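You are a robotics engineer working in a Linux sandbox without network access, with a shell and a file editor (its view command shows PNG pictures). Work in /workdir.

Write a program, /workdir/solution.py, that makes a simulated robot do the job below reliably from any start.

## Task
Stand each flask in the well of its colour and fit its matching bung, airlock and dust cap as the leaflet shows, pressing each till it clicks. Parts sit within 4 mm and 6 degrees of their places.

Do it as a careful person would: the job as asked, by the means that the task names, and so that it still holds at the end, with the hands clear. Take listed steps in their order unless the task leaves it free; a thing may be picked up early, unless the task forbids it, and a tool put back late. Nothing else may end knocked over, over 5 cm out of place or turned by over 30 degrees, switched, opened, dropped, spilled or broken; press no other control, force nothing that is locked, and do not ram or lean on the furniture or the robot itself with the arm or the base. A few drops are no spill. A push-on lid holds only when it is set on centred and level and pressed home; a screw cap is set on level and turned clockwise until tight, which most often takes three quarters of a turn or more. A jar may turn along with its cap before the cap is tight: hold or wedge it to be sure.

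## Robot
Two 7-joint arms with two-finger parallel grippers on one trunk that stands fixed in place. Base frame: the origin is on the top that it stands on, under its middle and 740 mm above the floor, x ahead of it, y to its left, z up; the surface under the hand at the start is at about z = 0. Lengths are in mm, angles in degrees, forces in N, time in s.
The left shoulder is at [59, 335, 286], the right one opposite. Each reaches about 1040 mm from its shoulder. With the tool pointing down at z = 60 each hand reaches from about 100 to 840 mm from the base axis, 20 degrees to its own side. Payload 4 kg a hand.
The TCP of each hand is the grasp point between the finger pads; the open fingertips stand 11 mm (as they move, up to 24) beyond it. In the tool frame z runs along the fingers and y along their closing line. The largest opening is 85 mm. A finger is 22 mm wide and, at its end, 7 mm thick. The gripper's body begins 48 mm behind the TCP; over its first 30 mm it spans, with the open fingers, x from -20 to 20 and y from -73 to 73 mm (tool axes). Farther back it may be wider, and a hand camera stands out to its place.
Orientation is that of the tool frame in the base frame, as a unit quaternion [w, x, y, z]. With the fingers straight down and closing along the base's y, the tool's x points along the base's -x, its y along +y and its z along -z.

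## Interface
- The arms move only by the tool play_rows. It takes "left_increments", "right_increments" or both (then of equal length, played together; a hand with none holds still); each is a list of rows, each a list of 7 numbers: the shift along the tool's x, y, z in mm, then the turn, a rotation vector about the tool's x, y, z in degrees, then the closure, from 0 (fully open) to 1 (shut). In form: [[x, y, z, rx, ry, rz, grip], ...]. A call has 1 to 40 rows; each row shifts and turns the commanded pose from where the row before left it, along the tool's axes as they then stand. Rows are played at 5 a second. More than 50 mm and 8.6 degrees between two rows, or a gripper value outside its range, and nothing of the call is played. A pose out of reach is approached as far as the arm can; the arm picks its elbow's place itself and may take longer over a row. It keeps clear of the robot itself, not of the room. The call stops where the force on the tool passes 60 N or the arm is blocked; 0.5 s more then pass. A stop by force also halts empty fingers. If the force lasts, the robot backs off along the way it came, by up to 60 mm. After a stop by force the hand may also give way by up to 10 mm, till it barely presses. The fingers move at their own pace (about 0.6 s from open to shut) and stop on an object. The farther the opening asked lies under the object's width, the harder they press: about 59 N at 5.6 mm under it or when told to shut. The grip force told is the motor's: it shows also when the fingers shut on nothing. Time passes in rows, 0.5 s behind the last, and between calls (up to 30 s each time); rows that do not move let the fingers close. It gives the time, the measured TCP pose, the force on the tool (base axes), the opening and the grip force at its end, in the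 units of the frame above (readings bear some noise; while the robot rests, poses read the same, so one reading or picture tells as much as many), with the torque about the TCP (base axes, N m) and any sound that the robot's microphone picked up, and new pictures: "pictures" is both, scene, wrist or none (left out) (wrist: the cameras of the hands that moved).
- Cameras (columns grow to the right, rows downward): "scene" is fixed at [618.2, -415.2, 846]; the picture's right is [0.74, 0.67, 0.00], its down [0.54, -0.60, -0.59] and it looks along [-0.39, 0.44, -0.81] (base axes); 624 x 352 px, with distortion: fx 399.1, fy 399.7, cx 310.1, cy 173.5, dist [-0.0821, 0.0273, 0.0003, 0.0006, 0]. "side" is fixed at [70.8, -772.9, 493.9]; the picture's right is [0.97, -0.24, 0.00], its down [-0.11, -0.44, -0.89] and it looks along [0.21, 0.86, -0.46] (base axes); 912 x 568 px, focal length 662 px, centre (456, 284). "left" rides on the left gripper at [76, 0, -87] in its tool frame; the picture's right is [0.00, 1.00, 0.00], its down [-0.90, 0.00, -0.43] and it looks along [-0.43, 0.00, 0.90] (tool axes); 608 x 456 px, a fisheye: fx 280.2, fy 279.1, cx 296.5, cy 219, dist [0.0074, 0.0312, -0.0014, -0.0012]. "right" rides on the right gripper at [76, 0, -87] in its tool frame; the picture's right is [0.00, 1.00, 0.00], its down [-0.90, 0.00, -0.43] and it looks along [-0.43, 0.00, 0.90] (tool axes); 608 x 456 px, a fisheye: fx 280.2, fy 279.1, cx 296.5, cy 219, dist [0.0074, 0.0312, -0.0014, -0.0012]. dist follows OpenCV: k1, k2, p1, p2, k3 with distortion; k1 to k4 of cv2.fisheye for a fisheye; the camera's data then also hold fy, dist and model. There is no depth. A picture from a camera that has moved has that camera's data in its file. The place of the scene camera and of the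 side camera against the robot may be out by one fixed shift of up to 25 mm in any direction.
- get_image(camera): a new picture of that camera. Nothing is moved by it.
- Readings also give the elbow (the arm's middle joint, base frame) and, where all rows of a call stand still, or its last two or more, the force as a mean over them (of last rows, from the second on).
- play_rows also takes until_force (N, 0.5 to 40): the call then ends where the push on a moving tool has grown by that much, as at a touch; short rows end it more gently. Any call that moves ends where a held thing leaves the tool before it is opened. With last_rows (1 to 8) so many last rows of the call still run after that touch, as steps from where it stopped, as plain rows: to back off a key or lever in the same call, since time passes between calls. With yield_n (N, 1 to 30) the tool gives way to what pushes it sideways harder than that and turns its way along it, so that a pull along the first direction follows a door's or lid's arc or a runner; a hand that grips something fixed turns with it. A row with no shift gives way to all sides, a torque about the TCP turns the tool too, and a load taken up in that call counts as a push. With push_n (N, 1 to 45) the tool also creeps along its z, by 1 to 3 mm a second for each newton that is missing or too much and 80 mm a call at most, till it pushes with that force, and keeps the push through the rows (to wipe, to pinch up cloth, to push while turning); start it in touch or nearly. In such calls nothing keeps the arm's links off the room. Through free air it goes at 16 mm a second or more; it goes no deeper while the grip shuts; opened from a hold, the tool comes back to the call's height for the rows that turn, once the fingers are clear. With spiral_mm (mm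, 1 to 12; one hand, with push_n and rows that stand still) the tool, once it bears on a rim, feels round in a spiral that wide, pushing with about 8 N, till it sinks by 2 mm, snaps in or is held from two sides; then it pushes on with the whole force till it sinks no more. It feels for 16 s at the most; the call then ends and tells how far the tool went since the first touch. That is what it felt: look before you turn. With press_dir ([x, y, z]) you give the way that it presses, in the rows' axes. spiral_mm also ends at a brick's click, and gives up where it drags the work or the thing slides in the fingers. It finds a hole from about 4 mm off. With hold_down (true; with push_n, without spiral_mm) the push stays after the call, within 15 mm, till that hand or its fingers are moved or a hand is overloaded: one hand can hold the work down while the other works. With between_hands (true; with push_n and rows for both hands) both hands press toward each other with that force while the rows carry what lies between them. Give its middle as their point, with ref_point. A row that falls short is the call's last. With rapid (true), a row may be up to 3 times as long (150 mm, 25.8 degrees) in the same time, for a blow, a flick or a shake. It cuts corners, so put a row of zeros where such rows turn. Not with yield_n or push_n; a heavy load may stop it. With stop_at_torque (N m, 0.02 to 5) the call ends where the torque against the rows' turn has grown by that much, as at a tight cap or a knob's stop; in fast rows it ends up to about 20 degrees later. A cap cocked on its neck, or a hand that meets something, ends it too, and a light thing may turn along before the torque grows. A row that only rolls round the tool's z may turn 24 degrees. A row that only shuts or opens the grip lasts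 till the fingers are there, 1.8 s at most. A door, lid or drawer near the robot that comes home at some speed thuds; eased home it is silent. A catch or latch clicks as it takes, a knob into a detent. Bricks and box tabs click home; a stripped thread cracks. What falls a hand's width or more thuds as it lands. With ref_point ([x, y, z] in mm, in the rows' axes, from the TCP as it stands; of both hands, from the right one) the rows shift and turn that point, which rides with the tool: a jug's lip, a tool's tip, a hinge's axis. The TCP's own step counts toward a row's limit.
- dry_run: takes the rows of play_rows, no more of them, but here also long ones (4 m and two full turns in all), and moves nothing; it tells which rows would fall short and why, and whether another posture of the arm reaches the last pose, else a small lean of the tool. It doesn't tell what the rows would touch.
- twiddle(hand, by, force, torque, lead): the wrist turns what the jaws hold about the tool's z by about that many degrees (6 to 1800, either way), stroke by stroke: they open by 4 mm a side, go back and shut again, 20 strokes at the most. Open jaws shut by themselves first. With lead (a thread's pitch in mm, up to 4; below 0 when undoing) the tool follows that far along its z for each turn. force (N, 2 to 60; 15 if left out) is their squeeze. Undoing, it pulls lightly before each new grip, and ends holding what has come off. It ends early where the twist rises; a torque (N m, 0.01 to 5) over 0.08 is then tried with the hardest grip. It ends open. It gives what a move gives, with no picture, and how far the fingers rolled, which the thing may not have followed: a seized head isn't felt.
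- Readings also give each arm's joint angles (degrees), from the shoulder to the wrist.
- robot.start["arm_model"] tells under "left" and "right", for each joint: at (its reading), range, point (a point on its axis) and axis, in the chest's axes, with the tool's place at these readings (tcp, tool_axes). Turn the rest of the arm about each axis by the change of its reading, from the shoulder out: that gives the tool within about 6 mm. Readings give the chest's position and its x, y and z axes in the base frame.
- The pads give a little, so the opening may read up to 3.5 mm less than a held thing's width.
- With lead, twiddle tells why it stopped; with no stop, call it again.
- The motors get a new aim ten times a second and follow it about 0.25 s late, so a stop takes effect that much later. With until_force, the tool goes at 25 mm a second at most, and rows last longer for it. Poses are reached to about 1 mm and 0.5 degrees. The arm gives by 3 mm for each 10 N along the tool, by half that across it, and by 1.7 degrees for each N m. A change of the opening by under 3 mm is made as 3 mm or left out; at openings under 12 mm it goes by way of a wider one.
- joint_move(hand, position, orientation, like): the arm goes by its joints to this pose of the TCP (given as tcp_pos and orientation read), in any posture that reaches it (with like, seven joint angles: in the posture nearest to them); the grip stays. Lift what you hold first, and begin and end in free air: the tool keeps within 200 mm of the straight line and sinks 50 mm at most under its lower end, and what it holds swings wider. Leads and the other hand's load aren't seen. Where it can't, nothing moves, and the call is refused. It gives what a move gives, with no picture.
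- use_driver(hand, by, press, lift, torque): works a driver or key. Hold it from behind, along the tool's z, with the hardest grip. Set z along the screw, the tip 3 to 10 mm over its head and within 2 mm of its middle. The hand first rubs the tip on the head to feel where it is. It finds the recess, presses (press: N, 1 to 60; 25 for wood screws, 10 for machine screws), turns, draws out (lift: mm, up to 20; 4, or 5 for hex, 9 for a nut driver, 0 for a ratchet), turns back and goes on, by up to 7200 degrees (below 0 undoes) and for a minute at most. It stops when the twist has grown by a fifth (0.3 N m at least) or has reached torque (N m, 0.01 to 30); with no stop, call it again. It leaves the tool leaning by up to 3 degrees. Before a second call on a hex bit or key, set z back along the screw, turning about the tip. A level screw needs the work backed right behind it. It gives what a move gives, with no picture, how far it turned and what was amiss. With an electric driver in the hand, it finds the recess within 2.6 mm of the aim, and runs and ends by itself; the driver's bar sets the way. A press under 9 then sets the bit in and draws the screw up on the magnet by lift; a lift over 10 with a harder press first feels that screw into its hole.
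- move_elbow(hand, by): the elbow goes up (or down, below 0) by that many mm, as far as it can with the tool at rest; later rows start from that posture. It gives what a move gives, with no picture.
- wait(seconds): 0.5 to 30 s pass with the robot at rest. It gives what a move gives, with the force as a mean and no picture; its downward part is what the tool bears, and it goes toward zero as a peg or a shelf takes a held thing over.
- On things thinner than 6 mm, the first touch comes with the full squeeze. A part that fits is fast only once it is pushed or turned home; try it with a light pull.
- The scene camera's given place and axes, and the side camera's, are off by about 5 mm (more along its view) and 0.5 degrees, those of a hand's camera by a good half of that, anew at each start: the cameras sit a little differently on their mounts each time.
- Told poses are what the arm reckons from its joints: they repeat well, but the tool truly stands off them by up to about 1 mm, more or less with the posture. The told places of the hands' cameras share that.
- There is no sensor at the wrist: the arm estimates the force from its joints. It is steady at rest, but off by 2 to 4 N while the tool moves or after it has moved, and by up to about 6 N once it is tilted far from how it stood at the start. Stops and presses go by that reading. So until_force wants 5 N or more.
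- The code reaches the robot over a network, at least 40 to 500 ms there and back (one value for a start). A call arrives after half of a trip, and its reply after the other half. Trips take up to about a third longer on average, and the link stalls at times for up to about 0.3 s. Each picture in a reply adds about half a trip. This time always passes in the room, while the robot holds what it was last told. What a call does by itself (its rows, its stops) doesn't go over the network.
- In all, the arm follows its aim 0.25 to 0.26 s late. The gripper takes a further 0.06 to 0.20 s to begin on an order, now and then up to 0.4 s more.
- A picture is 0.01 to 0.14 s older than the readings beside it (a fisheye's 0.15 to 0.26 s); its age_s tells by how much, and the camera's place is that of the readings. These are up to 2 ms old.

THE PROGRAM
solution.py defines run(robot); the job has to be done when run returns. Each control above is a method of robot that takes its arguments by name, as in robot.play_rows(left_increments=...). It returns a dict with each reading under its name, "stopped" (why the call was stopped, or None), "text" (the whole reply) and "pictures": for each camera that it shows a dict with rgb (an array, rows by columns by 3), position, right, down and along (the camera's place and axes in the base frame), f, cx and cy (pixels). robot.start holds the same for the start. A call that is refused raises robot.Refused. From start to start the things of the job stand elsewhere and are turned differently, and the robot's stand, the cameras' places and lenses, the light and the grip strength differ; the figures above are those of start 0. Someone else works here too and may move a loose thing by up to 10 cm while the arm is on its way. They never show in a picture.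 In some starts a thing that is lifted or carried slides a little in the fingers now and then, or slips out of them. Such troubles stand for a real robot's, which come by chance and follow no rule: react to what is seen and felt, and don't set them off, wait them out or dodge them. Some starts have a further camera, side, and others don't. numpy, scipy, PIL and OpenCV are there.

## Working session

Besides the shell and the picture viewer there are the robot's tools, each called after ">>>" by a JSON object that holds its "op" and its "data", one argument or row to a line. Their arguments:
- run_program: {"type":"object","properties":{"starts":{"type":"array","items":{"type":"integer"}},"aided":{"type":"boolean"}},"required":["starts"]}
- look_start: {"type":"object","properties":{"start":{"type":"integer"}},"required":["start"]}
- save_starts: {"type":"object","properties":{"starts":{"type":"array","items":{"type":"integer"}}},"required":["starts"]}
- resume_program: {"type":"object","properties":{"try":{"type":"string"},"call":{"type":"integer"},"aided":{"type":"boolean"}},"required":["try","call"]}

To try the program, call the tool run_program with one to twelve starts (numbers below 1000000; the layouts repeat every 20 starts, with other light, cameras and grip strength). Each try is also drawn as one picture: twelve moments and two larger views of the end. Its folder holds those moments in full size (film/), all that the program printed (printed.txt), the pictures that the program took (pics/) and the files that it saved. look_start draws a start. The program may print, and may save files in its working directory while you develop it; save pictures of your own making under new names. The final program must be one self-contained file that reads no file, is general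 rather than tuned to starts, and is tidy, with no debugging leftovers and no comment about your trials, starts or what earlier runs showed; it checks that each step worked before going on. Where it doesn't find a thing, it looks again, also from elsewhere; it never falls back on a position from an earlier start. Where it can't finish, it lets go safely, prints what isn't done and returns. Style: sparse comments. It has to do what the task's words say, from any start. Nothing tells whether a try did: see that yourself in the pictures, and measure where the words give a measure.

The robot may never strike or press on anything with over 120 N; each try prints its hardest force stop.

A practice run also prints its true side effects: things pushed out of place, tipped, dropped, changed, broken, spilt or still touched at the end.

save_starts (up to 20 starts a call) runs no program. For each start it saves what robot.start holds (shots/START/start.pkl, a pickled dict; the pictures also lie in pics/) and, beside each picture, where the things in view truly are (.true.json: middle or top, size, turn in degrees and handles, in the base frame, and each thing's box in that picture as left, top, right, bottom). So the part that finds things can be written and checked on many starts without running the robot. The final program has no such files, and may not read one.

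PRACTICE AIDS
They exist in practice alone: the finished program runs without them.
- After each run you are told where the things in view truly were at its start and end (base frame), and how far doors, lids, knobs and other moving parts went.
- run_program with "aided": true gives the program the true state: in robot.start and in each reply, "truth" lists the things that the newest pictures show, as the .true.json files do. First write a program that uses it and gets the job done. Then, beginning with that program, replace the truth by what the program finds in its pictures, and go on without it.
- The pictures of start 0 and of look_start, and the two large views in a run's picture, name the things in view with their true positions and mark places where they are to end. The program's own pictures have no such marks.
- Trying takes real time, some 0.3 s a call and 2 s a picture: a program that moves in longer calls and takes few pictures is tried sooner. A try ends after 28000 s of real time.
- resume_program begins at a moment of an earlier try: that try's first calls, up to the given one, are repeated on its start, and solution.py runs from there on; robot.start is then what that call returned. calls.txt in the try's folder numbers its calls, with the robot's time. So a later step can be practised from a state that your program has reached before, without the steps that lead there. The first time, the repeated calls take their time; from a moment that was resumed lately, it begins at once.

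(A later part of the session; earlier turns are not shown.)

```bash
cd /workdir && cat src/40_scene.py
```

```text
# ---------------------------------------------------------------- what is where

TABLE_X, TABLE_Y = np.arange(-120, 800, 3.0), np.arange(-780, 740, 3.0)


def agreement(views, points, *names, among="seen"):
    """For each layer, the share of the views that show it at the points."""
    sums = np.zeros((len(names) + 1, len(points)), np.float32)
    for view in views:
        weight = view.sharpness(points)
        near = np.flatnonzero(weight > 0.05)
        if len(near):
            sums[:, near] += np.array(view.sample(points[near], *names, among)) * weight[near]
    return sums[:-1] / (sums[-1] + 0.1)


def border(half, inset, count=60):
    x, y = half - inset
    corners = np.array([(x, y), (-x, y), (-x, -y), (x, -y), (x, y)])
    lengths = np.cumsum([0, x, y, x, y])
    return np.column_stack([np.interp(np.linspace(0, lengths[-1], count, endpoint=False), lengths, c) for c in corners.T])


def find_spot(views, pattern, xs, ys, yaws):
    """Best place and score of a pattern: (layer, height, points that should show it, points that should not)."""
    maps = [agreement(views, grid(TABLE_X, TABLE_Y, [z]), name).reshape(len(TABLE_X), -1) for name, z, _, _ in pattern]

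    def lookup(image, spots, points):
        x, y = np.moveaxis(spots[:, None, :2] + points @ transposed(turn(2, spots[:, 2])[:, :2, :2]), -1, 0)
        return cv2.remap(image, np.float32(y - TABLE_Y[0]) / 3, np.float32(x - TABLE_X[0]) / 3, cv2.INTER_LINEAR).mean(1)

    spots, step = grid(xs, ys, yaws), np.array([v[1] - v[0] for v in (xs, ys, yaws)], float)
    for _ in range(6):
        scores = np.concatenate([np.mean([lookup(image, chunk, yes) - lookup(image, chunk, no)
                                          for image, (_, _, yes, no) in zip(maps, pattern)], 0)
                                 for chunk in np.array_split(spots, len(spots) // 10000 + 1)])
        best, step = spots[np.argsort(-scores)[:8]], step / 2
        spots = np.unique((best[:, None] + grid(*[(-1, 0, 1)] * 3) * step).reshape(-1, 3), axis=0)
    return Spot(*best[0]), scores.max()


def mark_centre(view, stand, along, colour):
    """Where a view shows the middle of a well's mark, in the camera's axes; None unless all of it shows."""
    us, vs = np.arange(-44, 44.1, 0.5), np.arange(-16, 16.1, 0.5)
    points = stand.point(grid(us + along, vs + MARK_OFFSET, [STAND_TOP])).reshape(len(us), len(vs), 3)
    shown = view.sample(points, colour)[0]
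    blobs, count = ndimage.label(shown > 0.3)
    if count == 0 or view.sharpness(points.mean((0, 1))) < 0.5:
        return None
    blob = blobs == 1 + np.bincount(blobs.ravel())[1:].argmax()
    length, width = np.sqrt(12 * stand.local(points[blob])[:, :2].var(0))
    if not (60.5 < length < 66.5 and 8.5 < width < 14.5):
        return None
    return (np.average(points[blob], 0, shown[blob]) - view.origin) @ view.axes


def mark_offset(view, stand, along, colour, sight=None):
    """How far from its reckoned place a view shows a well's mark; None unless all of it shows."""
    sight = mark_centre(view, stand, along, colour) if sight is None else sight
    if sight is None:
        return None
    ray = view.axes @ sight
    return view.origin + ray * (STAND_TOP - view.origin[2]) / ray[2] - stand.point([along, MARK_OFFSET, STAND_TOP])


class Scene:
    def __init__(self):
        self.board = self.stand = self.leaflet = None
        self.wells = {}
        self.supports, self.cloth = [], []
        self.parts = {}
        self.fitted = set()
        self.mirages = []

    def walls(self):
        x, y = (self.board.x + 440, self.board.y + 585) if self.board else (700, 555)
        return [Box([x + 500, 0, 500], [500, 3000, 1500]), Box([0, y + 500, 500], [3000, 500, 1500]),
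                Box([400, y - 1750, 0], [600, 500, 200])]

    def leaflet_solids(self):
        half = np.array([LEAFLET_HALF_WIDTH, LEAFLET_RUN / 2, LEAFLET_HEIGHT / 2])
        return [Wedge(self.leaflet.point([0, half[1], half[2]]), half, self.leaflet.rot),
                self.leaflet.box([0, LEAFLET_RUN + 25, 60], [LEAFLET_HALF_WIDTH, 30, 60])]

    def solids(self, without=()):
        """All that is in the way, less the parts with these keys."""
        if self.stand is None:
            return MAST + self.walls() + [Wedge([500, 0, 135], [450, 75, 140], turn(2, -90)), Box([650, 0, 0], [75, 450, 275]),
                                          Box([300, 0, 0], [300, 700, 140])]
        loose = [solid for key, part in self.parts.items() if key not in without for solid in part.solids()]
        return MAST + self.walls() + self.leaflet_solids() + self.supports + self.cloth + loose

    def well(self, colour):
        return self.stand.point([self.wells[colour], 0, 0])

    def seated(self, kind, colour):
        return Part(kind, colour, self.well(colour) + (kind.seat + kind.middle) * UP, UP)

    def find_fixtures(self, views):
        """Finds board, stand, leaflet and cloth; tells whether they all showed."""
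        board, board_score = find_spot(
            views, [("pale", BOARD_TOP, np.vstack([border(BOARD_HALF, i) for i in (3, 9)]),
                     np.vstack([border(BOARD_HALF, -i) for i in (3, 9)]))],
            np.arange(150, 470, 8), np.arange(-200, 280, 8), np.arange(-114, -65, 3))
        self.balance(views, board)
        marks = grid(np.add.outer(np.array([-1, 0, 1]) * WELL_PITCH, (-22, 0, 22)).ravel(), [MARK_OFFSET])
        stand, stand_score = find_spot(
            views, [("slate", STAND_TOP, border(STAND_HALF, 14, 24), border(STAND_HALF, -10, 24)),
                    ("paint", STAND_TOP, marks, marks * [1, -1])],
            np.arange(120, 600, 9), np.arange(-380, 450, 9), np.arange(0, 360, 5))
        foot, ends = np.linspace(-200, 200, 30), np.array([-1, 1]) * LEAFLET_HALF_WIDTH
        sides = [("paper", z, grid(np.outer(ends, (0.96, 0.98)).ravel(), [z * LEAFLET_RUN / LEAFLET_HEIGHT]),
                  grid(np.outer(ends, (1.02, 1.04)).ravel(), [z * LEAFLET_RUN / LEAFLET_HEIGHT])) for z in (20, 50, 90)]
        leaflet, leaflet_score = find_spot(
            views, [("paper", 3, grid(foot, (3, 8)), grid(foot, (-3, -8)))] * 3 + sides,
            np.arange(330, 660, 6), np.arange(-280, 300, 9), np.arange(-120, -59, 2))
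        if DEBUG: print("  fixtures", np.round([board_score, stand_score, leaflet_score], 2))
        if board_score < 0.08 or stand_score < 0.35 or leaflet_score < 0.2:
            return False
        shown = agreement(views, stand.point(np.column_stack([marks, np.full(9, STAND_TOP)])), *COLOURS).reshape(3, 3, 3).mean(-1)
        self.wells = {COLOURS[c]: (place - 1) * WELL_PITCH for c, place in zip(*optimize.linear_sum_assignment(-shown))}
        self.board, self.leaflet, self.stand = board, leaflet, self.calibrate(views, stand)
        self.supports = [board.box([0, 0, 0], [*BOARD_HALF, BOARD_TOP]), board.box([232.5, 25, 0], [57.5, 60, RACK_TOP]),
                         self.stand.box([0, 0, 0], [*STAND_HALF, STAND_TOP])]
        self.parts |= {key: self.seated(*key) for key in self.fitted}
        self.find_cloth(views)
        return True

    @staticmethod
    def balance(views, board):
        points = board.point(grid(np.arange(-300, 301, 15), np.arange(-120, 121, 15), [BOARD_TOP]))
        for camera in {view.camera for view in views}:
            own = [view for view in views if view.camera is camera]
            shown = np.vstack([rgb[wood > 0.5] for rgb, wood in (view.sample(points, "rgb", "wood") for view in own)])
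            if len(shown) > 300:
                camera.gain = camera.gain * BOARD_COLOUR / np.median(shown, 0)
                for view in own:
                    view.layers = {}

    def calibrate(self, views, stand):
        """Adjusts the stand's place and the cameras' mounts till all views agree on the marks."""
        cameras = list({view.camera: 0 for view in views})
        sights = [(view, along, mark_centre(view, stand, along, colour)) for view in views for colour, along in self.wells.items()]
        sights = [sight for sight in sights if sight[2] is not None]
        start = np.concatenate([[stand.x, stand.y, stand.yaw]] + [camera.mount for camera in cameras])
        doubt = np.concatenate([[5, 5, 3]] + [camera.doubt for camera in cameras])

        def errors(values):
            for camera, mount in zip(cameras, values[3:].reshape(-1, 6)):
                camera.mount = mount
            misses = [mark_offset(view, Spot(*values[:3]), along, None, sight)[:2] / 0.55 for view, along, sight in sights]
            return np.concatenate([np.arcsinh(misses).ravel(), (values - start) / doubt])

        best = optimize.least_squares(errors, start, diff_step=None, x_scale=doubt).x
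        errors(best)
        for camera in cameras:
            if sum(sight[0].camera is camera for sight in sights) > 6:
                camera.doubt = np.repeat([0.2, 0.03], 3)
        return Spot(*best[:3])

    def find_cloth(self, views):
        floor = grid(TABLE_X, TABLE_Y, [3])
        floor = floor[(agreement(views, floor, "cloth")[0] > 0.5) & (floor[:, 0] > self.board.x - 400)]
        points = (floor[:, None] + np.multiply.outer(np.arange(0, 120, 3), UP)).reshape(-1, 3)
        points = points[agreement(views, points, "cloth")[0] > 0.7] if len(floor) > 100 else []
        self.cloth = [Voxels(points, 3.0)] if len(points) > 100 else []

    def screens(self, part):
        """What may hide a part from a camera."""
        others = [other for key, other in self.parts.items() if key != (part.kind, part.colour) and other.kind is FLASK]
        return MAST + self.supports + self.leaflet_solids() + [
            Cylinder(other.at(3), other.at(84), 27) for other in others]

    def rays(self, views, part, margin, step=None):
        known = [other for (kind, colour), other in self.parts.items() if colour == part.colour and kind is not part.kind]
        mark = self.stand.box([self.wells[part.colour], MARK_OFFSET, STAND_TOP], [*MARK_HALF, 0])
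        return Rays(views, part.colour, part.centre, part.kind.extent + margin, step or part.kind.extent / 11,
                    self.screens(part), known, mark, part.kind is FLASK)

    def floor(self, point):
        """The height of the surface under a point."""
        return max([0.0] + [box.half[2] for box in self.supports if box.distance(point * [1, 1, 0]) < 0])

    def rest_poses(self, part):
        """The ways in which a part may lie still near this pose."""
        kind, yaw, poses = part.kind, yaw_of(part.axis), []
        for floor in {self.floor(part.centre + 7 * side) for side in heading(np.arange(0, 360, 90))}:
            holed = (kind, floor) in ((FLASK, STAND_TOP), (AIRLOCK, RACK_TOP))
            poses += [replace(part, axis=heading(yaw + back, tilt), centre=np.array([*part.centre[:2], floor + height]))
                      for tilt, height in kind.rests + holed * ((0, kind.middle - kind.entry),)
                      for back in ((0, 180) if tilt % 180 else (0,))]
        return [pose for pose in poses if abs(pose.centre[2] - part.centre[2]) < 8 + 0.25 * kind.extent]

    def rests(self, part):
        return any(norm(rest.centre - part.centre) < 1.5 and angle_between(rest.axis, part.axis) < 1 for rest in self.rest_poses(part))

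    def leans(self, part):
        """Whether a part touches two things or more, as one does that lies aslant."""
        skin = part.skin()
        others = [other.solids() for key, other in self.parts.items() if key != (part.kind, part.colour)]
        groups = [[solid] for solid in self.supports + self.cloth] + [self.leaflet_solids(), MAST] + others
        gaps = [skin[:, 2].min()] + [min(solid.distance(skin).min() for solid in group) for group in groups]
        return np.sum(np.array(gaps) < 3.5) > 1 and min(gaps[:4]) > -5

    def outline_fit(self, views, guess):
        """The pose near a guessed place whose outline suits the patch of its colour best, and how well it does."""
        rays = self.rays(views, guess, 14)
        if len(rays.points) < 50:
            return guess, 0.0
        part = rough_fit(rays, guess, guess.kind.extent / 7, 120)
        return part, rays.match(part)[0]

    def best_pose(self, views, loose):
        """Tries the rest poses near an outline fit and free ones; the best and its score."""
        rays, screens, fits = self.rays(views, loose, 14, loose.kind.extent / 14), self.screens(loose), []
        least = rays.match(loose)[0] - 0.15
        for rest in self.rest_poses(loose):
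            rest = rough_fit(rays, rest, np.array([3, 3, 0]), (0, 0, 40), count=100)
            if rays.match(rest)[0] > least:
                rest, clarity = fine_fit(rest, views, (10, 10, 0.2), (0, 0, 20), solids=screens)
                sunk = clearance(self.supports, rest.skin(), 0.0) < -4 and rest.axis[2] < 0.99
                fits.append((rest, clarity * (0.7 if sunk else 1)))
        for way in (loose, loose.reversed()):
            way, clarity = fine_fit(rough_fit(rays, way, 2, 12, count=100), views, 20, 30, solids=screens, reaches=(5, 3, 2))
            apart = all(angle_between(way.axis, rest.axis) > 7 or norm(way.centre - rest.centre) > 5 for rest, _ in fits)
            fits.append((way, clarity * (0.95 if apart and self.leans(way) else 0.75)))
        if DEBUG: print("      ", loose.kind.name, [(round(angle_between(w.axis, UP)), round(np.degrees(np.arctan2(w.axis[1], w.axis[0]))), round(rays.match(w)[0], 2), round(float(c), 2)) for w, c in fits])
        return max(((way, np.sqrt(clarity) * rays.match(way)[0]) for way, clarity in fits), key=lambda fit: fit[1])

    def missing(self):
        return len(self.parts) < len(KINDS) * len(COLOURS)

    def forget(self, views, near, radius):
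        """Drops the loose parts near a place, and the fitted ones that the views show to be gone."""
        for key, part in list(self.parts.items()):
            if key in self.fitted:
                match, area = self.rays(views, part, 14).match(part)
                if match > 0.15 or area < 300:
                    continue
                self.fitted.remove(key)
            elif norm((part.centre - near)[:2]) > radius:
                continue
            del self.parts[key]

    def denies(self, views, part):
        """Whether the views show that a part is not at a pose: neither its colour nor its edges single that pose out."""
        match, area = self.rays(views, part, 14).match(part)
        if DEBUG: print("denies", part, round(match, 2))
        if match > 0.7 or area < 150:
            return False
        here, *beside = (fine_fit(replace(part, centre=part.centre + shift), views, (2, 2, 0.5), 0.5, solids=self.screens(part), reaches=(3,))[1]
                         for shift in (0, *14 * heading(np.arange(0, 360, 60))))
        if DEBUG: print("denies", np.round([here, max(beside)], 2))
        return here < max(0.22, 1.08 * max(beside))

    def sits(self, part, within=3.5):
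        """Whether a part stands in its place, though maybe not pressed home."""
        off = part.at([0, part.kind.length]) - self.seated(*part.key).at([0, part.kind.length])
        return norm(off[:, :2]).max() < within and np.abs(off[:, 2]).max() < max(0.5 * part.kind.entry, within)

    def refined(self, views, part):
        """A known part's pose from close views."""
        spread, swing = ((3, 3, 0.2), (0, 0, 5)) if self.rests(part) else (2, 4)
        return fine_fit(part, views, spread, swing, solids=self.screens(part), reaches=(4, 2))[0]

    def berths(self, part):
        """Poses on free, level ground in which a part may be set down, the better ones first."""
        xs, ys = np.arange(-160, 170, 20) + self.board.x, np.arange(-420, 430, 20) + self.board.y
        points = grid(xs, ys, [20])
        things = [solid for solid in self.solids(without=[part.key]) if solid is not self.supports[0]]
        room = clearance(things, points[:, None], 0.0, most=90, table=-np.inf) - part.kind.extent
        level = np.abs(box_distance(np.abs(self.board.local(points)[:, :2]) - BOARD_HALF)) > part.kind.extent + 8
        merit = np.where(level & (room > 15), room - 0.05 * norm(points - [self.board.x, self.board.y, 0]), -np.inf)
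        spots = []
        while len(spots) < 4 and merit.max() > -np.inf:
            spots.append(points[merit.argmax()])
            merit[norm(points - spots[-1]) < 70] = -np.inf
        for tilt, height in part.kind.rests:
            for spot, yaw in itertools.product(spots, (0, 180, 90, 270, 45, 135, 225, 315) if tilt else (0,)):
                if tilt < 100 and tilt != 63:
                    yield replace(part, centre=np.array([*spot[:2], self.floor(spot) + height]), axis=heading(yaw, tilt))

    def find_parts(self, views):
        """Looks for all parts whose place is not known."""
        for (under, kind), colour in itertools.product(zip(KINDS, KINDS[1:]), COLOURS):
            if (under, colour) in self.fitted and (kind, colour) not in self.parts:
                part, score = self.identify(views, colour, [kind], self.seated(kind, colour).centre + 6 * UP)
                if score > 0.42 and part.centre[2] > kind.seat + kind.middle - 5:
                    self.parts[part.key] = part
        xs, ys = np.arange(-390, 440, 6) + self.board.x, np.arange(-700, 600, 6) + self.board.y
        points = grid(xs, ys, (7, 15, 23, 31, 40, 50, 60, 70))
        over = clearance(self.supports + self.cloth, points[:, None], 0.0)
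        free = (over > 3) & (clearance(MAST, points[:, None], 0.0) > 3) & (
            clearance(self.leaflet_solids(), points[:, None] + UP * 5, 0.0) > 10)
        shown = dict(zip(COLOURS, agreement(views, points, *COLOURS, among="matt") * free))
        for kinds, blur, highest in (([FLASK], (7, 7, 3), 70), ([BUNG, AIRLOCK, CAP], (3, 3, 1), 32)):
            for colour in COLOURS:
                known = [solid for part in self.parts.values() for solid in part.solids()]
                heat = shown[colour] ** 2 * (clearance(known, points[:, None] + UP * 0.1, 0.0) > 5)
                heat = ndimage.uniform_filter(heat.reshape(len(xs), len(ys), -1), blur).ravel() * (over < highest)
                self.pick_out(views, colour, [kind for kind in kinds if (kind, colour) not in self.parts], points, heat)

    def identify(self, views, colour, kinds, seed):
        """Which of the kinds lies at a place: its pose and score."""
        views = sorted(views, key=lambda view: -view.sharpness(seed) * view.sample(seed[None], "seen")[0][0])[:8]
        outlines = sorted((self.outline_fit(views, Part(kind, colour, seed, UP)) for kind in kinds), key=lambda fit: -fit[1])
        best = outlines[0][0], 0.0
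        for loose, match in outlines:
            if match > max(0.45, outlines[0][1] - 0.15, best[1] / 0.75):
                best = max(best, self.best_pose(views, loose), key=lambda fit: fit[1])
        if DEBUG: print("   seed", colour, seed.round(), [(p.kind.name, round(m, 2)) for p, m in outlines], best[0].kind.name, round(float(best[1]), 2))
        return best

    def pick_out(self, views, colour, kinds, points, heat):
        """Tries the hottest places in turn; doubtful ones are tried again once the clear ones are known."""
        doubtful = []
        for _ in range(len(kinds) + 4):
            if heat.max() < 0.12 or not kinds:
                break
            seed = points[heat.argmax()]
            part, score = self.identify(views, colour, kinds, seed)
            score -= 0.12 * (self.doubts(part) > 0)
            heat[norm(points - seed) < 25] = 0
            if score > (0.4 if part.kind is FLASK else 0.52):
                kinds = self.accept(part, kinds)
                heat[np.min([solid.distance(points) for solid in part.solids()], 0) < 16] = 0
            elif score > 0.28:
                doubtful.append((score, seed))
        for _, seed in sorted(doubtful, key=lambda entry: -entry[0]):
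            if kinds:
                part, score = self.identify(views, colour, kinds, seed)
                kinds = self.accept(part, kinds) if score > 0.33 else kinds

    def doubts(self, part):
        """How often a close look has failed to confirm a part at this place."""
        return sum(other.colour == part.colour and norm(other.centre - part.centre) < 25 for other in self.mirages)

    def accept(self, part, kinds):
        taken = self.supports + [solid for other in self.parts.values() for solid in other.solids()]
        if clearance(taken, part.centre[None], 0.0) < 3:
            return kinds
        self.parts[part.key] = part
        return [kind for kind in kinds if kind is not part.kind]
```

```bash
cd /workdir && cat src/45_planning.py src/50_hand.py
```

```text
# ---------------------------------------------------------------- planning grasps

HOVER = 75.0
ROLLS = turn(2, np.arange(0, 360, 15))
FINGER_ROOM = {8.0: 0.0, 5.0: 1.0, 3.0: 3.0}   # room left beside a part by the open fingers: its cost


@dataclass(frozen=True, eq=False)
class Grasp:
    part: Part       # in the tool's frame
    width: float
    cost: float

    @property
    def endwise(self):
        return abs(self.part.axis[1]) > 0.7


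@dataclass(frozen=True, eq=False)
class Stance:
    """A pose of the tool in which it holds a part, with a clear way straight up."""
    grasp: Grasp
    position: np.ndarray
    rot: np.ndarray
    opening: float
    cost: float
    posture: np.ndarray = None   # at hovering height


def pad_contact(part, disc):
    """How long a line of the disc surely lies between the pads, and the middle of that line."""
    radius, low, high = disc
    line = part.at(np.arange(low + 0.25, high, 0.5))
    shifted = line + np.array([(2, 0, 0), (-2, 0, 0), (0, 0, 1.5), (0, 0, -1.5)])[:, None]
    depth = fingertip_reach(2 * radius) - shifted[..., 2]
    inside = (np.abs(shifted[..., 0]) < PAD_HALF_WIDTH) & (depth > 0) & (depth < PAD_LENGTH)
    return inside.sum(1).min() / 2, line[inside.any(0)].mean(0) if inside.any() else line[0]


def fouls(part, width, solids):
    """Whether the tool, shut on a part, comes too near to the part's wider sections or to solids in the tool's frame."""
    balls = tool_balls(width)
    own = [Cylinder(part.at(low), part.at(high), radius - 3.5 * (radius < width / 2 + 0.4)) for radius, low, high in part.kind.body]
    return clearance(own + solids, balls[:, :3], balls[:, 3], table=-np.inf) < 2.5


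@functools.cache
def grasps_of(kind):
    """All sound ways to hold a kind, cheapest first."""
    found = []
    for disc, slant in itertools.product(kind.grips, np.arange(-165, 181, 15)):
        radius, low, high = disc
        axis, tip, span = turn(1, 180 - slant) @ UP, fingertip_reach(2 * radius), (high - low) / 2
        xs = np.arange(-4, 5) * (2 + span * abs(axis[0]) / 4)
        for x, depth in itertools.product(xs, np.arange(-span * abs(axis[2]) // 1, 22 + span * abs(axis[2]), 1.5 + span / 15)):
            part = Part(kind, "", np.array([x, 0, tip - depth]) + (kind.middle - low - span) * axis, axis)
            contact, middle = pad_contact(part, disc)
            if contact >= 5 and not fouls(part, 2 * radius, []):
                lever = abs((part.centre - middle) @ axis) * abs(axis[0]) if kind is FLASK or radius < 5 else 0
                cost = 50 / contact + 0.03 * middle[0] ** 2 + 0.04 * abs(tip - 12 - middle[2]) + 4 * lever / contact + radius / 6
                found += [Grasp(part, 2 * radius, cost)] * bool(cost < 22)
    if kind is not FLASK:
        for x, skew, side, depth in grid((0, -3, 3, -6, 6), (0, -10, 10), (-90, 90), (5, 8, 11)):
            axis = heading(side + skew)
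            centre = [x, 0, fingertip_reach(kind.length) - depth] + (kind.middle - kind.length / 2) * axis
            found.append(Grasp(Part(kind, "", centre, axis), kind.length, 12 + 30 / depth + abs(x) / 2 + abs(skew) / 3))
    return sorted(found, key=lambda grasp: grasp.cost)


def below(part):
    """The solids on which a part sits when fitted, wherever it is now."""
    under = KINDS[:KINDS.index(part.kind)]
    return [solid for kind in under for solid in
            replace(part, kind=kind, centre=part.at(kind.seat + kind.middle - part.kind.seat)).solids()]


@functools.cache
def fitting_grasps(kind):
    return [replace(grasp, cost=grasp.cost + 0.5 * (angle_between(grasp.part.axis, -UP) / 40) ** 2) for grasp in grasps_of(kind)
            if not grasp.endwise and grasp.part.axis[2] < 0.3 and not fouls(grasp.part, grasp.width, below(grasp.part))]


def stances(part, grasps, ground, solids, avoid=()):
    """Clear stances at a part, about cheapest first, one for each way the tool can be turned."""
    held = np.array([[grasp.part.centre, grasp.part.axis] for grasp in grasps])
    rots = frame_along(part.axis) @ ROLLS @ transposed(frame_along(held[:, 1]))[:, None]
    positions = part.centre - apply(rots, held[:, None, 0])
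    tilts = angle_between(rots[..., 2], -UP)
    costs = np.array([grasp.cost for grasp in grasps])[:, None] + (tilts / 40) ** 2
    for position, rot in avoid:
        costs = costs + 6 * (norm(positions - position) < 25) * (np.einsum("...ij,ij", rots, rot) > 2.85)
    for i, grasp in enumerate(grasps):
        tips = grid((-11, 11), (-grasp.width / 2, grasp.width / 2), [fingertip_reach(grasp.width)])
        costs[i, (placed(tips, positions[i], rots[i])[..., 2].min(-1) < max(part.skin()[:, 2].min() - 10, 1.5)) | (tilts[i] > 106)] = np.inf
    order = np.column_stack(np.unravel_index(np.argsort(costs, axis=None), costs.shape))[:np.isfinite(costs).sum()]
    solids = [solid for solid in solids if solid.distance(part.centre[None])[0] < 480]
    done = set()

    def gap(balls, position, rot, others, heights):
        centres = placed(balls, position + np.multiply.outer(heights, UP), rot)
        low = clearance(ground, centres[0], balls[:, 3], most=4) + 1.5
        return low if low < 3.5 else clearance(others, centres.reshape(-1, 3), np.tile(balls[:, 3], len(heights)), 12, -np.inf) + 1

    for i, j in order:
        grasp, position, rot = grasps[i], positions[i, j], rots[i, j]
        key = (j, grasp.width, *np.round(held[i, 1], 2))
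        if key in done:
            continue
        shut = gap(tool_balls(grasp.width), position, rot, solids, [0.0])
        if shut < 3.5:
            continue
        for room, cost in FINGER_ROOM.items():
            opening = min(grasp.width + 2 * room, FULL_OPENING)
            wide = gap(tool_balls(opening), position, rot, solids + part.solids(shrink=3), [0, 8, 18, 32, 50, HOVER])
            if wide >= 3.5:
                done.add(key)
                yield Stance(grasp, position, rot, opening, costs[i, j] + cost + 12 / (min(shut, wide) - 1))
                break


def reached(arm, options, solids, start):
    """The cheapest of the stances, with the posture for it, when the arm comes from a posture; or None."""
    if not options:
        return None
    positions, rots = np.array([s.position for s in options]), np.array([s.rot for s in options])
    low, high = arm.postures(positions, rots), arm.postures(positions + HOVER * UP, rots)
    costs = np.array([s.cost for s in options])[:, None] + (arm.strain(low) + arm.strain(high)) / 40
    costs = np.nan_to_num(costs + np.abs(high - start).max(-1) / 90 + (np.abs(high - low).max(-1) / 25) ** 2, nan=np.inf, posinf=np.inf)
    for i, j in np.column_stack(np.unravel_index(np.argsort(costs, axis=None), costs.shape))[:min(np.isfinite(costs).sum(), 120)]:
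        if np.abs(high[i, j] - low[i, j]).max() < 60 and arm.gap(np.array([low[i, j], high[i, j]]), solids, BODY_BALLS).min() > 6:
            return replace(options[i], cost=costs[i, j], posture=high[i, j])
    return None


class Planner:
    """Finds a hand, and its stances, to take one part and put it somewhere."""

    def __init__(self, scene, part, hands, avoid=(), gone=()):
        self.part, self.hands, self.avoid = part, hands, avoid
        gone = [part.key, *gone]
        self.ground = scene.supports[:1]
        self.things = [solid for solid in scene.solids(without=gone) if solid is not self.ground[0]]
        self.solids = self.things + hands[0].arm.column + hands[0].other.arm.column
        self.on_top = [solid for key, other in scene.parts.items() if key not in gone for solid in other.solids(shrink=4)]

    def buried(self):
        return clearance(self.on_top, (self.part.skin() + np.multiply.outer([8, 20, 40], UP)[:, None]).reshape(-1, 3), 0.0, table=-np.inf) < 0

    def room(self, hand):
        """What an arm has to keep off while the other one is parked."""
        other = hand.other.arm
        return self.ground + self.things + other.column + other.solids(other.parked, rough_tool_balls(FULL_OPENING))

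    def can_take(self):
        picks = list(itertools.islice(stances(self.part, grasps_of(self.part.kind), self.ground, self.solids), 30))
        return not self.buried() and any(reached(hand.arm, picks, self.room(hand), hand.posture) for hand in self.hands)

    def placing(self, hand, goal):
        """A stance in which a hand puts what it holds at the goal, or None."""
        return reached(hand.arm, list(stances(goal, [hand.grasp], self.ground, self.solids)), self.room(hand), hand.posture)

    def best(self, grasps, goal):
        """The cheapest (hand, pick, place), or None."""
        best, least, found = None, np.inf, 0
        places = functools.cache(lambda grasp: list(stances(goal, [grasp], self.ground, self.solids)))
        for pick in stances(self.part, grasps, self.ground, self.solids, self.avoid):
            if found > 24 or pick.cost + pick.grasp.cost > least + 3:
                break
            for hand in self.hands if places(pick.grasp) else ():
                take = reached(hand.arm, [pick], self.room(hand), hand.posture)
                if take is not None and take.cost + min(place.cost for place in places(pick.grasp)) < least:
                    place = reached(hand.arm, places(pick.grasp), self.room(hand), take.posture)
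                    if place is not None and take.cost + place.cost < least:
                        best, least = (hand, take, place), take.cost + place.cost
                found += take is not None and best is not None
        return best


# ---------------------------------------------------------------- moving a hand

class Setback(Exception):
    """A step did not work out; the job goes on from a fresh look."""


class Refusal(Setback):
    """The robot declined a call and did not move."""


class NoWay(Setback):
    """No clear way leads to a posture."""


class Link:
    """The robot with its newest readings."""

    def __init__(self, robot):
        self.robot, self.start, self.reply = robot, robot.start, robot.start
        self.clicks = 0

    def call(self, control, **arguments):
        try:
            reply = getattr(self.robot, control)(**arguments)
        except self.robot.Refused as refusal:
            raise Refusal(f"{control} was refused: {refusal}") from refusal
        if control != "get_image":
            self.reply = reply
            self.clicks += any(sound in str(reply.get("heard")) for sound in ("snap", "click"))
        return reply


class Hand:
    def __init__(self, link, name):
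        self.link, self.name = link, name
        self.arm = Arm(link.start["arm_model"][name], np.array(link.start["chest position"]))
        self.camera = Camera()
        self.other = None
        self.closure = 0.0
        self.grasp = None

    def reading(self, key):
        return np.array(self.link.reply[f"{self.name}_{key}"], float)

    position = property(lambda self: self.reading("tcp_pos"))
    posture = property(lambda self: self.reading("joint angles"))
    push = property(lambda self: self.reading("force")[2])
    opening = property(lambda self: float(self.reading("opening")))
    rot = property(lambda self: Rotation.from_quat(np.roll(self.reading("orientation"), -1)).as_matrix())
    held = property(lambda self: self.grasp.part.moved(self.position, self.rot))

    def holds(self):
        return self.reading("gripper_force") > 6 and self.opening > 4

    def check_hold(self):
        if self.grasp is not None and not self.holds():
            raise Setback(f"the {self.grasp.part} left the fingers")

    def pose_for(self, goal):
        """The pose nearest to the present one in which the held part is at a goal."""
        rot = least_turn(self.held.axis, goal.axis) @ self.rot
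        return goal.centre - rot @ self.grasp.part.centre, rot

    def balls(self):
        balls = rough_tool_balls(self.opening)
        return balls if self.grasp is None else np.vstack([balls, self.grasp.part.balls()])

    def solids(self):
        return self.arm.column + self.arm.solids(self.posture, self.balls())

    def bulk(self):
        """The arm and the gripper without its fingers."""
        balls = tool_balls(round(self.opening))
        return self.arm.column + self.arm.solids(self.posture, balls[balls[:, 3] > 5])

    def fingers(self):
        middles = grid([0], np.array([-1, 1]) * (self.opening / 2 + 7), [fingertip_reach(self.opening) - 22])
        return [Box(self.position + self.rot @ middle, [11.5, 7, 22.5], self.rot) for middle in middles]

    def look(self):
        picture = self.link.call("get_image", camera=self.name)["pictures"][self.name]
        return View(self.camera, picture, self.other.bulk() + self.arm.column, self.fingers() + self.other.fingers())

    def play(self, rows, **options):
        rows = [[float(v) for v in (*row, self.closure)] for row in rows]
        return self.link.call("play_rows", **{f"{self.name}_increments": rows}, **options)

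    def shift(self, shift, rot=None, step=20.0, **options):
        """A straight shift (base axes) during which the tool turns to rot; tells whether it was stopped."""
        now = self.rot
        twist = np.zeros(3) if rot is None else Rotation.from_matrix(now.T @ rot).as_rotvec()
        count = int(np.clip(np.ceil(max(norm(shift) / step, np.degrees(norm(twist)) / 5)), 1, 38))
        rows = [[*(shift @ now @ rotvec(twist * i / count) / count), *np.degrees(twist / count)] for i in range(count)]
        stopped = self.play(rows + [np.zeros(6)], **options)["stopped"]
        self.check_hold()
        return bool(stopped)

    def reach(self, position, rot, within=0.5):
        """Goes straight to a pose nearby."""
        for _ in range(3):
            if norm(position - self.position) < within and np.einsum("ij,ij", rot, self.rot) > 2.9998:
                return
            if self.shift(position - self.position, rot):
                break
        if norm(position - self.position) > 2.5:
            raise Setback(f"the {self.name} hand was held up")

    def lower(self, depth, force, step=3.0):
        """Goes down till it touches something, by this much at most; tells whether it touched."""
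        goal, rest = self.position - depth * UP, self.push
        for _ in range(4):
            before = self.position
            if not self.shift((goal - before) * UP, step=step, until_force=force):
                return self.position[2] > goal[2] + 1.5 and self.push > rest + 3
            if before[2] - self.position[2] < 1.0 or self.push > rest + 0.7 * force:
                break
        return True

    def come_down(self, position, rot):
        """Lines up over a pose and goes down to it, unless something is in the way."""
        self.reach(np.append(position[:2], max(self.position[2], position[2])), rot, within=0.8)
        if self.lower(self.position[2] - position[2], 8, step=5) and self.position[2] > position[2] + 2.5:
            raise Setback(f"something is in the way of the {self.name} hand")

    def ease(self, rest):
        """Backs off till the push is light."""
        for _ in range(6):
            if self.push < rest + 6:
                return
            self.shift(0.3 * (self.push - rest - 2) * UP)

    def press(self, rest, lowest, clicks):
        """Presses down till there have been more clicks than this; tells whether there were."""
        while self.link.clicks == clicks and self.push < min(rest + 50, 54) and self.position[2] > lowest:
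            before = self.position[2], self.push
            step = np.clip((rest + 56 - self.push) * 0.12, 1.0, 3.5)
            if self.shift(-step * UP, step=1.8) or self.position[2] > before[0] - 0.05 and self.push < before[1] + 0.05:
                break
        self.ease(rest)
        return self.link.clicks > clicks

    def grip(self, opening):
        closure, self.closure = self.closure, float(np.clip(1 - opening / FULL_OPENING, 0, 1))
        if closure != self.closure:
            self.play(np.zeros((2, 6)))

    def hop(self, posture, splits=4):
        """A joint move, split up where the tool would leave the straight line or the robot declines it."""
        start = self.posture
        track, rots = self.arm.forward(np.linspace(start, posture, 11))[:2]
        try:
            if norm(track - np.linspace(track[0], track[-1], 11)).max() > 110 or track[:, 2].min() < min(track[[0, -1], 2]) - 30:
                raise Refusal("the way bends too much")
            self.link.call("joint_move", hand=self.name, position=track[-1].tolist(), like=posture.tolist(),
                           orientation=np.roll(Rotation.from_matrix(rots[-1]).as_quat(), 1).tolist())
        except Refusal:
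            if splits and np.abs(posture - start).max() > 12:
                self.hop((start + posture) / 2, splits - 1)
                return self.hop(posture, splits - 1)
            self.shift(track[-1] - self.position, rots[-1])
        self.check_hold()
        if self.link.reply["stopped"] or norm(self.position - track[-1]) > 8:
            raise Setback(f"the {self.name} arm was held up")

    def travel(self, posture, solids):
        """Goes to a posture by a clear way, which is planned anew if the arm picks another posture on it."""
        for _ in range(4):
            path = self.arm.route(self.posture, posture, solids + self.other.solids(), self.balls())
            if path is None:
                break
            for via in path:
                self.hop(via)
                if via is posture:
                    return
                if np.abs(self.posture - via).max() > 15:
                    break
        raise NoWay(f"no clear way for the {self.name} arm")

    def best_posture(self, positions, rots, solids, costs=0.0):
        """The handiest clear posture for one of these poses, or None."""
        ways = self.arm.postures(positions, rots)
        costs = (self.arm.strain(ways) + np.abs(ways - self.posture).max(-1) * 0.5 + np.asarray(costs)[..., None]).ravel()
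        ways, solids = ways.reshape(-1, 7), solids + self.other.solids()
        for i in np.argsort(costs)[:min(np.isfinite(costs).sum(), 400)]:
            if self.arm.gap(ways[i], solids, self.balls()) > 15:
                return ways[i]
        return None

    def park(self, solids):
        if np.abs(self.posture - self.arm.parked)[:6].max() > 8:
            self.travel(np.append(self.arm.parked[:6], np.clip(self.posture[6], -100, 100)), solids)
```

```bash
cd /workdir && cat src/60_job.py
```

```text
# ---------------------------------------------------------------- the job

SURVEY = ((400, 280, 260, 0), (300, 330, 250, 90), (200, 250, 250, 180), (330, 40, 230, 270), (330, 40, 230, 150), (330, 40, 230, 30))
SIGHT = unit([-0.26, 0, 0.97])
SEARCH = [np.zeros(3)] * 2 + [radius * heading(yaw) for radius, yaws in ((2.5, (0, 180, 60, 240, 120, 300)), (5, (0, 180, 90, 270)))
                              for yaw in yaws]
SQUEEZE = 6.5
TRIES, MISHAPS = 8, 45


def viewpoints(point, distances, slopes, rolls):
    """Poses of a tool whose camera looks at a point from all round, and the camera's place in each."""
    yaw, distance, slope, roll = grid(np.arange(0, 360, 20), distances, slopes, rolls).T
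    rays = heading(yaw, 90 + slope)
    rots = frame_along(rays) @ turn(2, roll) @ frame_along(SIGHT).T
    eyes = point - distance[:, None] * rays
    return eyes - rots @ CAMERA_IN_TOOL, rots, eyes


def blocked(eyes, targets, solids):
    """For each camera place, the share of the targets that solids hide from it."""
    lines = eyes[:, None] - targets
    steps = np.linspace(40, norm(lines), 18, axis=-1)[..., None]
    return (clearance(solids, targets[:, None] + unit(lines)[:, :, None] * steps, 0.0, most=10) < 8).mean(1)


class Job:
    def __init__(self, robot):
        self.link = Link(robot)
        self.hands = left, right = Hand(self.link, "left"), Hand(self.link, "right")
        left.other, right.other = right, left
        self.scene = Scene()
        self.tries = collections.Counter()
        self.failed = collections.defaultdict(list)
        self.surveys = 0
        self.random = np.random.default_rng(0)
        self.unsure = None   # the place of the part last worked on, till that has worked

    # looking

    def make_room(self, hand):
        try:
            hand.other.park(self.scene.solids())
        except NoWay:
            hand.park(self.scene.solids())
            hand.other.park(self.scene.solids())

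    def go(self, hand, posture):
        self.make_room(hand)
        hand.travel(posture, self.scene.solids())

    def survey(self):
        """Views of the whole table from both hands, from other places each time."""
        views, random, stray = [], self.random, min(self.surveys, 1)
        self.surveys += 1
        for hand in sorted(self.hands, key=lambda hand: hand.position[2] + 100 * hand.arm.side):
            self.make_room(hand)
            hand.grip(FULL_OPENING)
            for x, y, z, yaw in SURVEY:
                position = [x, hand.arm.side * y + 30, z] + stray * random.uniform(-1, 1, 3) * [50, 70, 0]
                rot = tool_down(hand.arm.side * yaw + stray * random.uniform(-30, 30), stray * random.uniform(0, 20))
                posture = hand.best_posture(position + np.outer((0, 50, 90), UP), rot[None], self.scene.solids(), (0, 100, 200))
                if posture is not None:
                    self.go(hand, posture)
                    views.append(hand.look())
        return views

    def look_at(self, hand, point, distance, count, slope=50):
        """Views of a point from different sides."""
        self.make_room(hand)
        hand.grip(FULL_OPENING)
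        positions, rots, eyes = viewpoints(point, [distance], slope + np.array([-5, 15, 35]), [180])
        things = [solid for solid in self.scene.solids() if solid.distance(point[None])[0] > 0]
        costs = 80 * blocked(eyes, point[None], things + hand.arm.column + hand.other.arm.column)
        costs += np.abs(angle_between(eyes - point, UP) - 90 + slope) + self.random.uniform(0, 15, len(eyes))
        views = []
        for _ in range(count):
            posture = hand.best_posture(positions, rots, self.scene.solids(), costs)
            if posture is not None:
                self.go(hand, posture)
                views.append(hand.look())
                costs += 4 * np.maximum(50 - angle_between(eyes - point, views[-1].origin - point), 0)
        return views

    def watch(self, hand, goal):
        """Brings the other hand's camera to where it sees the held part and its goal from the side."""
        held, watcher = hand.held, hand.other
        targets = np.array([held.at(0), held.centre, goal.at(0) + (goal.kind.entry + 2) * UP, goal.centre + goal.kind.entry * UP])
        point, distance = targets.mean(0), 150 + 1.8 * goal.kind.extent
        positions, rots, eyes = viewpoints(point, (distance, distance + 60), (15, 30, 45), (0, 90, 180, 270))
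        rays = unit(point - eyes)
        costs = 500 * blocked(eyes, targets, self.scene.solids() + hand.bulk()) + 0.7 * norm(eyes - point)
        costs += 250 * np.abs(np.abs(rays @ hand.rot[:, 1]) - 0.7) + 100 * np.abs(rays[:, 2] + 0.4)
        path = hand.arm.shifted(hand.posture, np.outer((0, -HOVER / 2, -HOVER - 10), UP))
        solids = self.scene.solids() + [solid for posture in path[np.isfinite(path).all(1)] for solid in hand.arm.solids(posture, hand.balls(), 20)]
        watcher.grip(FULL_OPENING)
        for _ in range(3):
            posture = watcher.best_posture(positions, rots, solids, costs)
            if posture is None:
                return
            try:
                return watcher.travel(posture, self.scene.solids())
            except NoWay:
                costs += 300 * (norm(positions - watcher.arm.forward(posture)[0]) < 90)

    def look_with_both(self):
        return [hand.look() for hand in self.hands]

    def take_stock(self, near):
        """Finds the loose parts anew: those near a place, or all of them."""
        scene = self.scene
        if near is not None:
            views = self.look_at(self.hands[int(near[1] < 0)], near * [1, 1, 0] + 25 * UP, 330, 4)
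            scene.forget(views, near, 130)
            scene.find_parts(views)
            if not scene.missing():
                return
        views, settled = [], False
        for _ in range(3):
            views += self.survey()
            if not settled and scene.find_fixtures(views):
                scene.forget(views, np.zeros(3), np.inf)
                settled = True
            if settled:
                scene.find_parts(views)
                if not scene.missing():
                    return
        if not settled:
            raise Setback("the stand did not show")

    def inspect(self, hand, key):
        """Takes a close look at a loose part; gives the views."""
        scene, part = self.scene, self.scene.parts[key]
        views = self.look_at(hand, part.centre, 150 + 1.7 * part.kind.extent, 2 if scene.rests(part) and self.tries[key] < 2 else 3)
        if len(views) < 2:
            return views
        found, score = max(scene.best_pose(views, part), scene.identify(views, part.colour, [part.kind], part.centre), key=lambda fit: fit[1])
        if DEBUG: print("   seed", round(float(score), 2))
        if score < (0.3 if part.kind is FLASK else 0.4) - 0.04 * min(scene.doubts(part), 2):
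            scene.mirages.append(part)
            raise Setback(f"the {part} is not where it was")
        scene.parts[key] = found
        return views

    def check_grasp(self, hand, views):
        """Measures how the part sits between the fingers, if both cameras have it in sight."""
        part = hand.held
        if min(view.sharpness(part.centre) for view in views) < 0.3:
            return
        rays, screens, fits = self.scene.rays(views, part, 18, part.kind.extent / 20), self.scene.screens(part), []
        slipped = rough_fit(rays, part, np.array([5, 0.5, 5]), (0, 12, 0), hand.rot)
        for guess, swing, trust in ((part, 0.05 * part.kind.extent, 1.0), (slipped, 5, 0.92)):
            fit, clarity = fine_fit(guess, views, (3, 1, 3), (0.5, swing, 0.5), hand.rot, screens, reaches=(3, 1.5))
            fits.append((trust * np.sqrt(clarity) * rays.match(fit)[0], fit))
        score, fit = max(fits, key=lambda entry: entry[0])
        if DEBUG: print("  grasp scores", [round(float(s), 2) for s, _ in fits])
        if score > 0.2:
            hand.grasp = replace(hand.grasp, part=fit.seen_from(hand.position, hand.rot))

    def aim(self, hand, views, goal):
        """The pose in which the held part is at its goal, from where the views show what it goes into."""
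        scene = self.scene
        if goal.kind is FLASK:
            offsets = [mark_offset(view, scene.stand, along, colour) for view in views for colour, along in scene.wells.items()]
            offset = np.median([offset for offset in offsets if offset is not None] or [np.zeros(3)], 0)
        else:
            base = scene.seated(KINDS[KINDS.index(goal.kind) - 1], goal.colour)
            fit = fine_fit(base, views, (1.5, 1.5, 0.7), (0.4, 0.4, 0), solids=scene.screens(base) + hand.held.solids(), reaches=(3, 1.5))[0]
            offset = fit.at(base.kind.length) - base.at(base.kind.length)
        if DEBUG: print("  aim", offset.round(1))
        return hand.pose_for(replace(goal, centre=goal.centre + offset))

    # handling

    def pick(self, hand, stance, key, views):
        scene, planned = self.scene, self.scene.parts[key]
        self.failed[key].append((stance.position, stance.rot))
        self.go(hand, stance.posture)
        hand.grip(stance.opening)
        view = hand.look()
        if scene.denies([view], planned):
            raise Setback(f"the {planned} is not where it was")
        part = scene.parts[key] = scene.refined(views + [view], planned)
        if norm(part.centre - planned.centre) > 4 or angle_between(part.axis, planned.axis) > 8:
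            raise Setback(f"the {planned} has shifted")
        rot = least_turn(planned.axis, part.axis) @ stance.rot
        position = part.centre - rot @ stance.grasp.part.centre
        hand.come_down(position, rot)
        hand.reach(position, rot, within=0.8)
        hand.grip(stance.grasp.width - SQUEEZE)
        if not hand.holds() or hand.opening > stance.grasp.width + 2.5:
            hand.grip(stance.opening)
            raise Setback(f"the fingers missed the {part}")
        grasp, held = stance.grasp, part.seen_from(hand.position, hand.rot)
        hand.grasp = replace(grasp, part=replace(held, centre=np.where([1, 0, 1], held.centre, grasp.part.centre),
                                                 axis=grasp.part.axis.round() if grasp.endwise else grasp.part.axis))
        del scene.parts[key]
        hand.shift(HOVER * UP)

    def hover(self, hand, goal, stance=None):
        """Brings the held part over a goal; gives the stance there and the views."""
        for _ in range(3):
            stance = stance or Planner(self.scene, goal, self.hands).placing(hand, goal)
            if stance is None:
                break
            self.go(hand, stance.posture)
            self.watch(hand, goal)
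            views = self.look_with_both()
            self.check_grasp(hand, views)
            now, planned = hand.grasp.part, stance.grasp.part
            if norm(now.centre - planned.centre) < 3.5 and angle_between(now.axis, planned.axis) < 6:
                return stance, views
            stance = None
        raise Setback(f"the {goal} sits badly in the fingers")

    def release(self, hand, stance, part):
        hand.grasp = None
        hand.grip(stance.opening)
        self.scene.parts[part.key] = part
        hand.shift(HOVER * UP)

    def set_down(self, hand, goal, stance=None):
        stance = self.hover(hand, goal, stance)[0]
        position, rot = hand.pose_for(goal)
        hand.come_down(position + 12 * UP, rot)
        rest = hand.push
        hand.lower(18, 6, step=2)
        hand.ease(rest)
        self.release(hand, stance, goal)

    def insert(self, hand, goal, views):
        """Feels the held part into its place; gives the push at rest and the TCP's height when it is home."""
        above = (goal.kind.entry + 6) * UP
        home, rot = self.aim(hand, views, goal)
        hand.come_down(home + above + 4 * UP, rot)
        for offset in SEARCH:
            views = self.look_with_both()
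            self.check_grasp(hand, views)
            home, rot = self.aim(hand, views, goal)
            hand.reach(home + offset + above, rot)
            rest = hand.push
            hand.lower(above[2] + 4, 6)
            if hand.position[2] - home[2] < 0.48 * goal.kind.entry:
                return rest, home[2]
            hand.shift((home + above + 4 - hand.position) * UP)
        self.unsure = None
        raise Setback(f"the {goal} did not go in")

    def press_from_above(self, hand, part):
        """Presses a part home with the tips of the shut fingers; tells whether it is home."""
        hand.grip(0)
        top = part.at(part.kind.length) + fingertip_reach(0) * UP
        posture = hand.best_posture((top + 45 * UP)[None], tool_down(np.arange(0, 360, 30)), self.scene.solids())
        if posture is None:
            return False
        self.go(hand, posture)
        hand.reach(top + 20 * UP, hand.rot)
        rest, clicks = hand.push, self.link.clicks
        hand.lower(24, 6)
        home = hand.press(rest, top[2] - 4, clicks) or abs(hand.position[2] - top[2]) < 1.2
        hand.shift(50 * UP)
        return home

    def fit(self, hand, stance, goal):
        scene = self.scene
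        stance, views = self.hover(hand, goal, stance)
        if goal.kind is not FLASK and scene.denies(views, scene.seated(KINDS[KINDS.index(goal.kind) - 1], goal.colour)):
            self.unsure = None
            raise Setback(f"what takes the {goal} is not in its place")
        clicks = self.link.clicks
        rest, height = self.insert(hand, goal, views)
        if goal.kind is FLASK:
            hand.lower(hand.position[2] - height + 4, 6)
            home = hand.position[2] - height < 5
            hand.ease(rest)
        else:
            hand.grip(0)
            home = hand.press(rest, height - 4, clicks)
        self.release(hand, stance, goal)
        self.unsure = goal.centre
        if scene.denies(self.look_with_both(), goal):
            raise Setback(f"the {goal} did not stay in its place")
        if home:
            scene.fitted.add(goal.key)

    def settle(self, hand, part):
        """Finishes a part that already stands in its place."""
        goal = self.scene.parts[part.key] = self.scene.seated(*part.key)
        if part.kind is not FLASK and not self.press_from_above(hand, goal):
            raise Setback(f"the {goal} did not go home")
        self.scene.fitted.add(goal.key)

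    # deciding

    def direct_plan(self, part, hands):
        planner = Planner(self.scene, part, hands, self.failed[part.key])
        return None if planner.buried() else planner.best(fitting_grasps(part.kind), self.scene.seated(*part.key))

    def moving_plan(self, part, hands):
        """A plan to move a part to where it can be taken well, and that pose; or None."""
        planner = Planner(self.scene, part, hands, self.failed[part.key])
        if not planner.can_take():
            return None
        for berth in self.scene.berths(part):
            plan = planner.best(grasps_of(part.kind), berth)
            if plan is not None and self.direct_plan(berth, self.hands) is not None:
                return plan, berth
        return None

    def hindrances(self, part):
        """The loose parts that keep a part from being taken, the nearest first."""
        beside = [other for key, other in self.scene.parts.items()
                  if key not in self.scene.fitted and other is not part and self.tries[key] < 3 and norm(other.centre - part.centre) < 150]
        if beside and Planner(self.scene, part, self.hands, gone=[other.key for other in beside]).can_take():
            yield from sorted(beside, key=lambda other: norm(other.centre - part.centre))

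    def choose(self, keys):
        """The next part to handle and the hand for it: one that can be fitted, else one to move out of a tight spot."""
        parts = sorted((self.scene.parts[key] for key in keys), key=lambda part: (self.tries[part.key], part.axis[2]))
        for part in parts:
            if self.scene.sits(part, 10):
                return part.key, self.hands[int(part.centre[1] < 0)], True
        for part in parts:
            plan = self.direct_plan(part, self.hands)
            if plan is not None:
                return part.key, plan[0], True
        for part in itertools.chain(parts, *map(self.hindrances, parts)):
            plan = self.moving_plan(part, self.hands)
            if plan is not None:
                return part.key, plan[0][0], part.key in keys
        return parts[0].key, self.hands[int(parts[0].centre[1] < 0)], True

    def handle(self, key, hand, due):
        views = self.inspect(hand, key)
        part = self.scene.parts[key]
        if due and self.scene.sits(part):
            return self.settle(hand, part)
        plan = due and (self.direct_plan(part, [hand]) or self.direct_plan(part, [hand.other]))
        if plan:
            hand, take, place = plan
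            self.pick(hand, take, key, views)
            return self.fit(hand, place, self.scene.seated(*key))
        plan = self.moving_plan(part, self.hands)
        if plan is None:
            raise Setback(f"there is no way to take the {part}")
        (hand, take, place), berth = plan
        self.pick(hand, take, key, views)
        self.set_down(hand, berth, place)

    def due(self):
        """The parts of the earliest step that is still open and can be worked on."""
        scene = self.scene
        for under, kind in zip((None, *KINDS), KINDS):
            keys = [(kind, colour) for colour in COLOURS if (kind, colour) not in scene.fitted and (kind, colour) in scene.parts
                    and self.tries[kind, colour] < TRIES and (under is None or (under, colour) in scene.fitted)]
            if keys:
                return keys
        return []

    def put_away(self, hand):
        """Sets down what a hand holds: well placed if it can, else as it is on the nearest free ground."""
        planner = Planner(self.scene, hand.held, self.hands)
        berths = list(self.scene.berths(hand.held))
        for berth in berths:
            stance = planner.placing(hand, berth)
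            if stance is not None:
                with contextlib.suppress(Setback):
                    return self.set_down(hand, berth, stance)
                break
        if hand.grasp is None or not hand.holds():
            return
        spots = np.unique([berth.centre * [1, 1, 0] + 200 * UP for berth in berths], axis=0).reshape(-1, 1, 3)
        rots = turn(2, np.arange(0, 360, 30)) @ least_turn(hand.rot[:, 2], -UP) @ hand.rot
        posture = hand.best_posture(spots - rots @ hand.grasp.part.centre, rots, self.scene.solids())
        if posture is not None:
            with contextlib.suppress(NoWay):
                self.go(hand, posture)
        rest = hand.push
        any(hand.lower(150, 6, step=5) for _ in range(4))
        hand.ease(rest)
        self.unsure = hand.held.centre
        hand.grasp = None
        hand.grip(hand.opening + 12)
        hand.shift(HOVER * UP)

    def let_go(self):
        """Frees the hands and raises them."""
        for hand in self.hands:
            if not hand.holds():
                hand.grasp = None
            elif hand.grasp is None:
                hand.grip(hand.opening + 12)
            if hand.position[2] < 290:
                hand.shift(min(60, 290 - hand.position[2]) * UP)
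            if hand.grasp is not None:
                self.put_away(hand)

    def all_in_place(self):
        """Looks the stand over; what is gone from its place counts as loose again."""
        middle = self.scene.stand.point([0, 0, 150])
        views = self.look_at(self.hands[int(middle[1] < 0)], middle, 300, 3, slope=35)
        self.scene.forget(views, middle, 0)
        return not self.scene.missing()

    def step(self):
        key, hand, due = self.choose(self.due())
        self.tries[key] += 1
        self.unsure = self.scene.parts[key].centre
        self.handle(key, hand, due)
        self.unsure = None

    def work(self):
        rounds = 0
        for _ in range(MISHAPS):
            try:
                self.let_go()
                self.take_stock(self.unsure)
                while self.due():
                    self.step()
                rounds += 1
                if self.all_in_place() or rounds == 3:
                    return
            except Setback as setback:
                print(f"{setback}; looking again")

    def finish(self):
        with contextlib.suppress(Setback):
            self.let_go()
        for hand in self.hands:
            with contextlib.suppress(Setback):
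                hand.park(self.scene.solids())
        undone = [f"{colour} {kind.name}" for kind in KINDS for colour in COLOURS if (kind, colour) not in self.scene.fitted]
        print("Not done: " + ", ".join(undone) if undone else "All parts are fitted.")


def run(robot):
    job = Job(robot)
    try:
        job.work()
    finally:
        job.finish()
```

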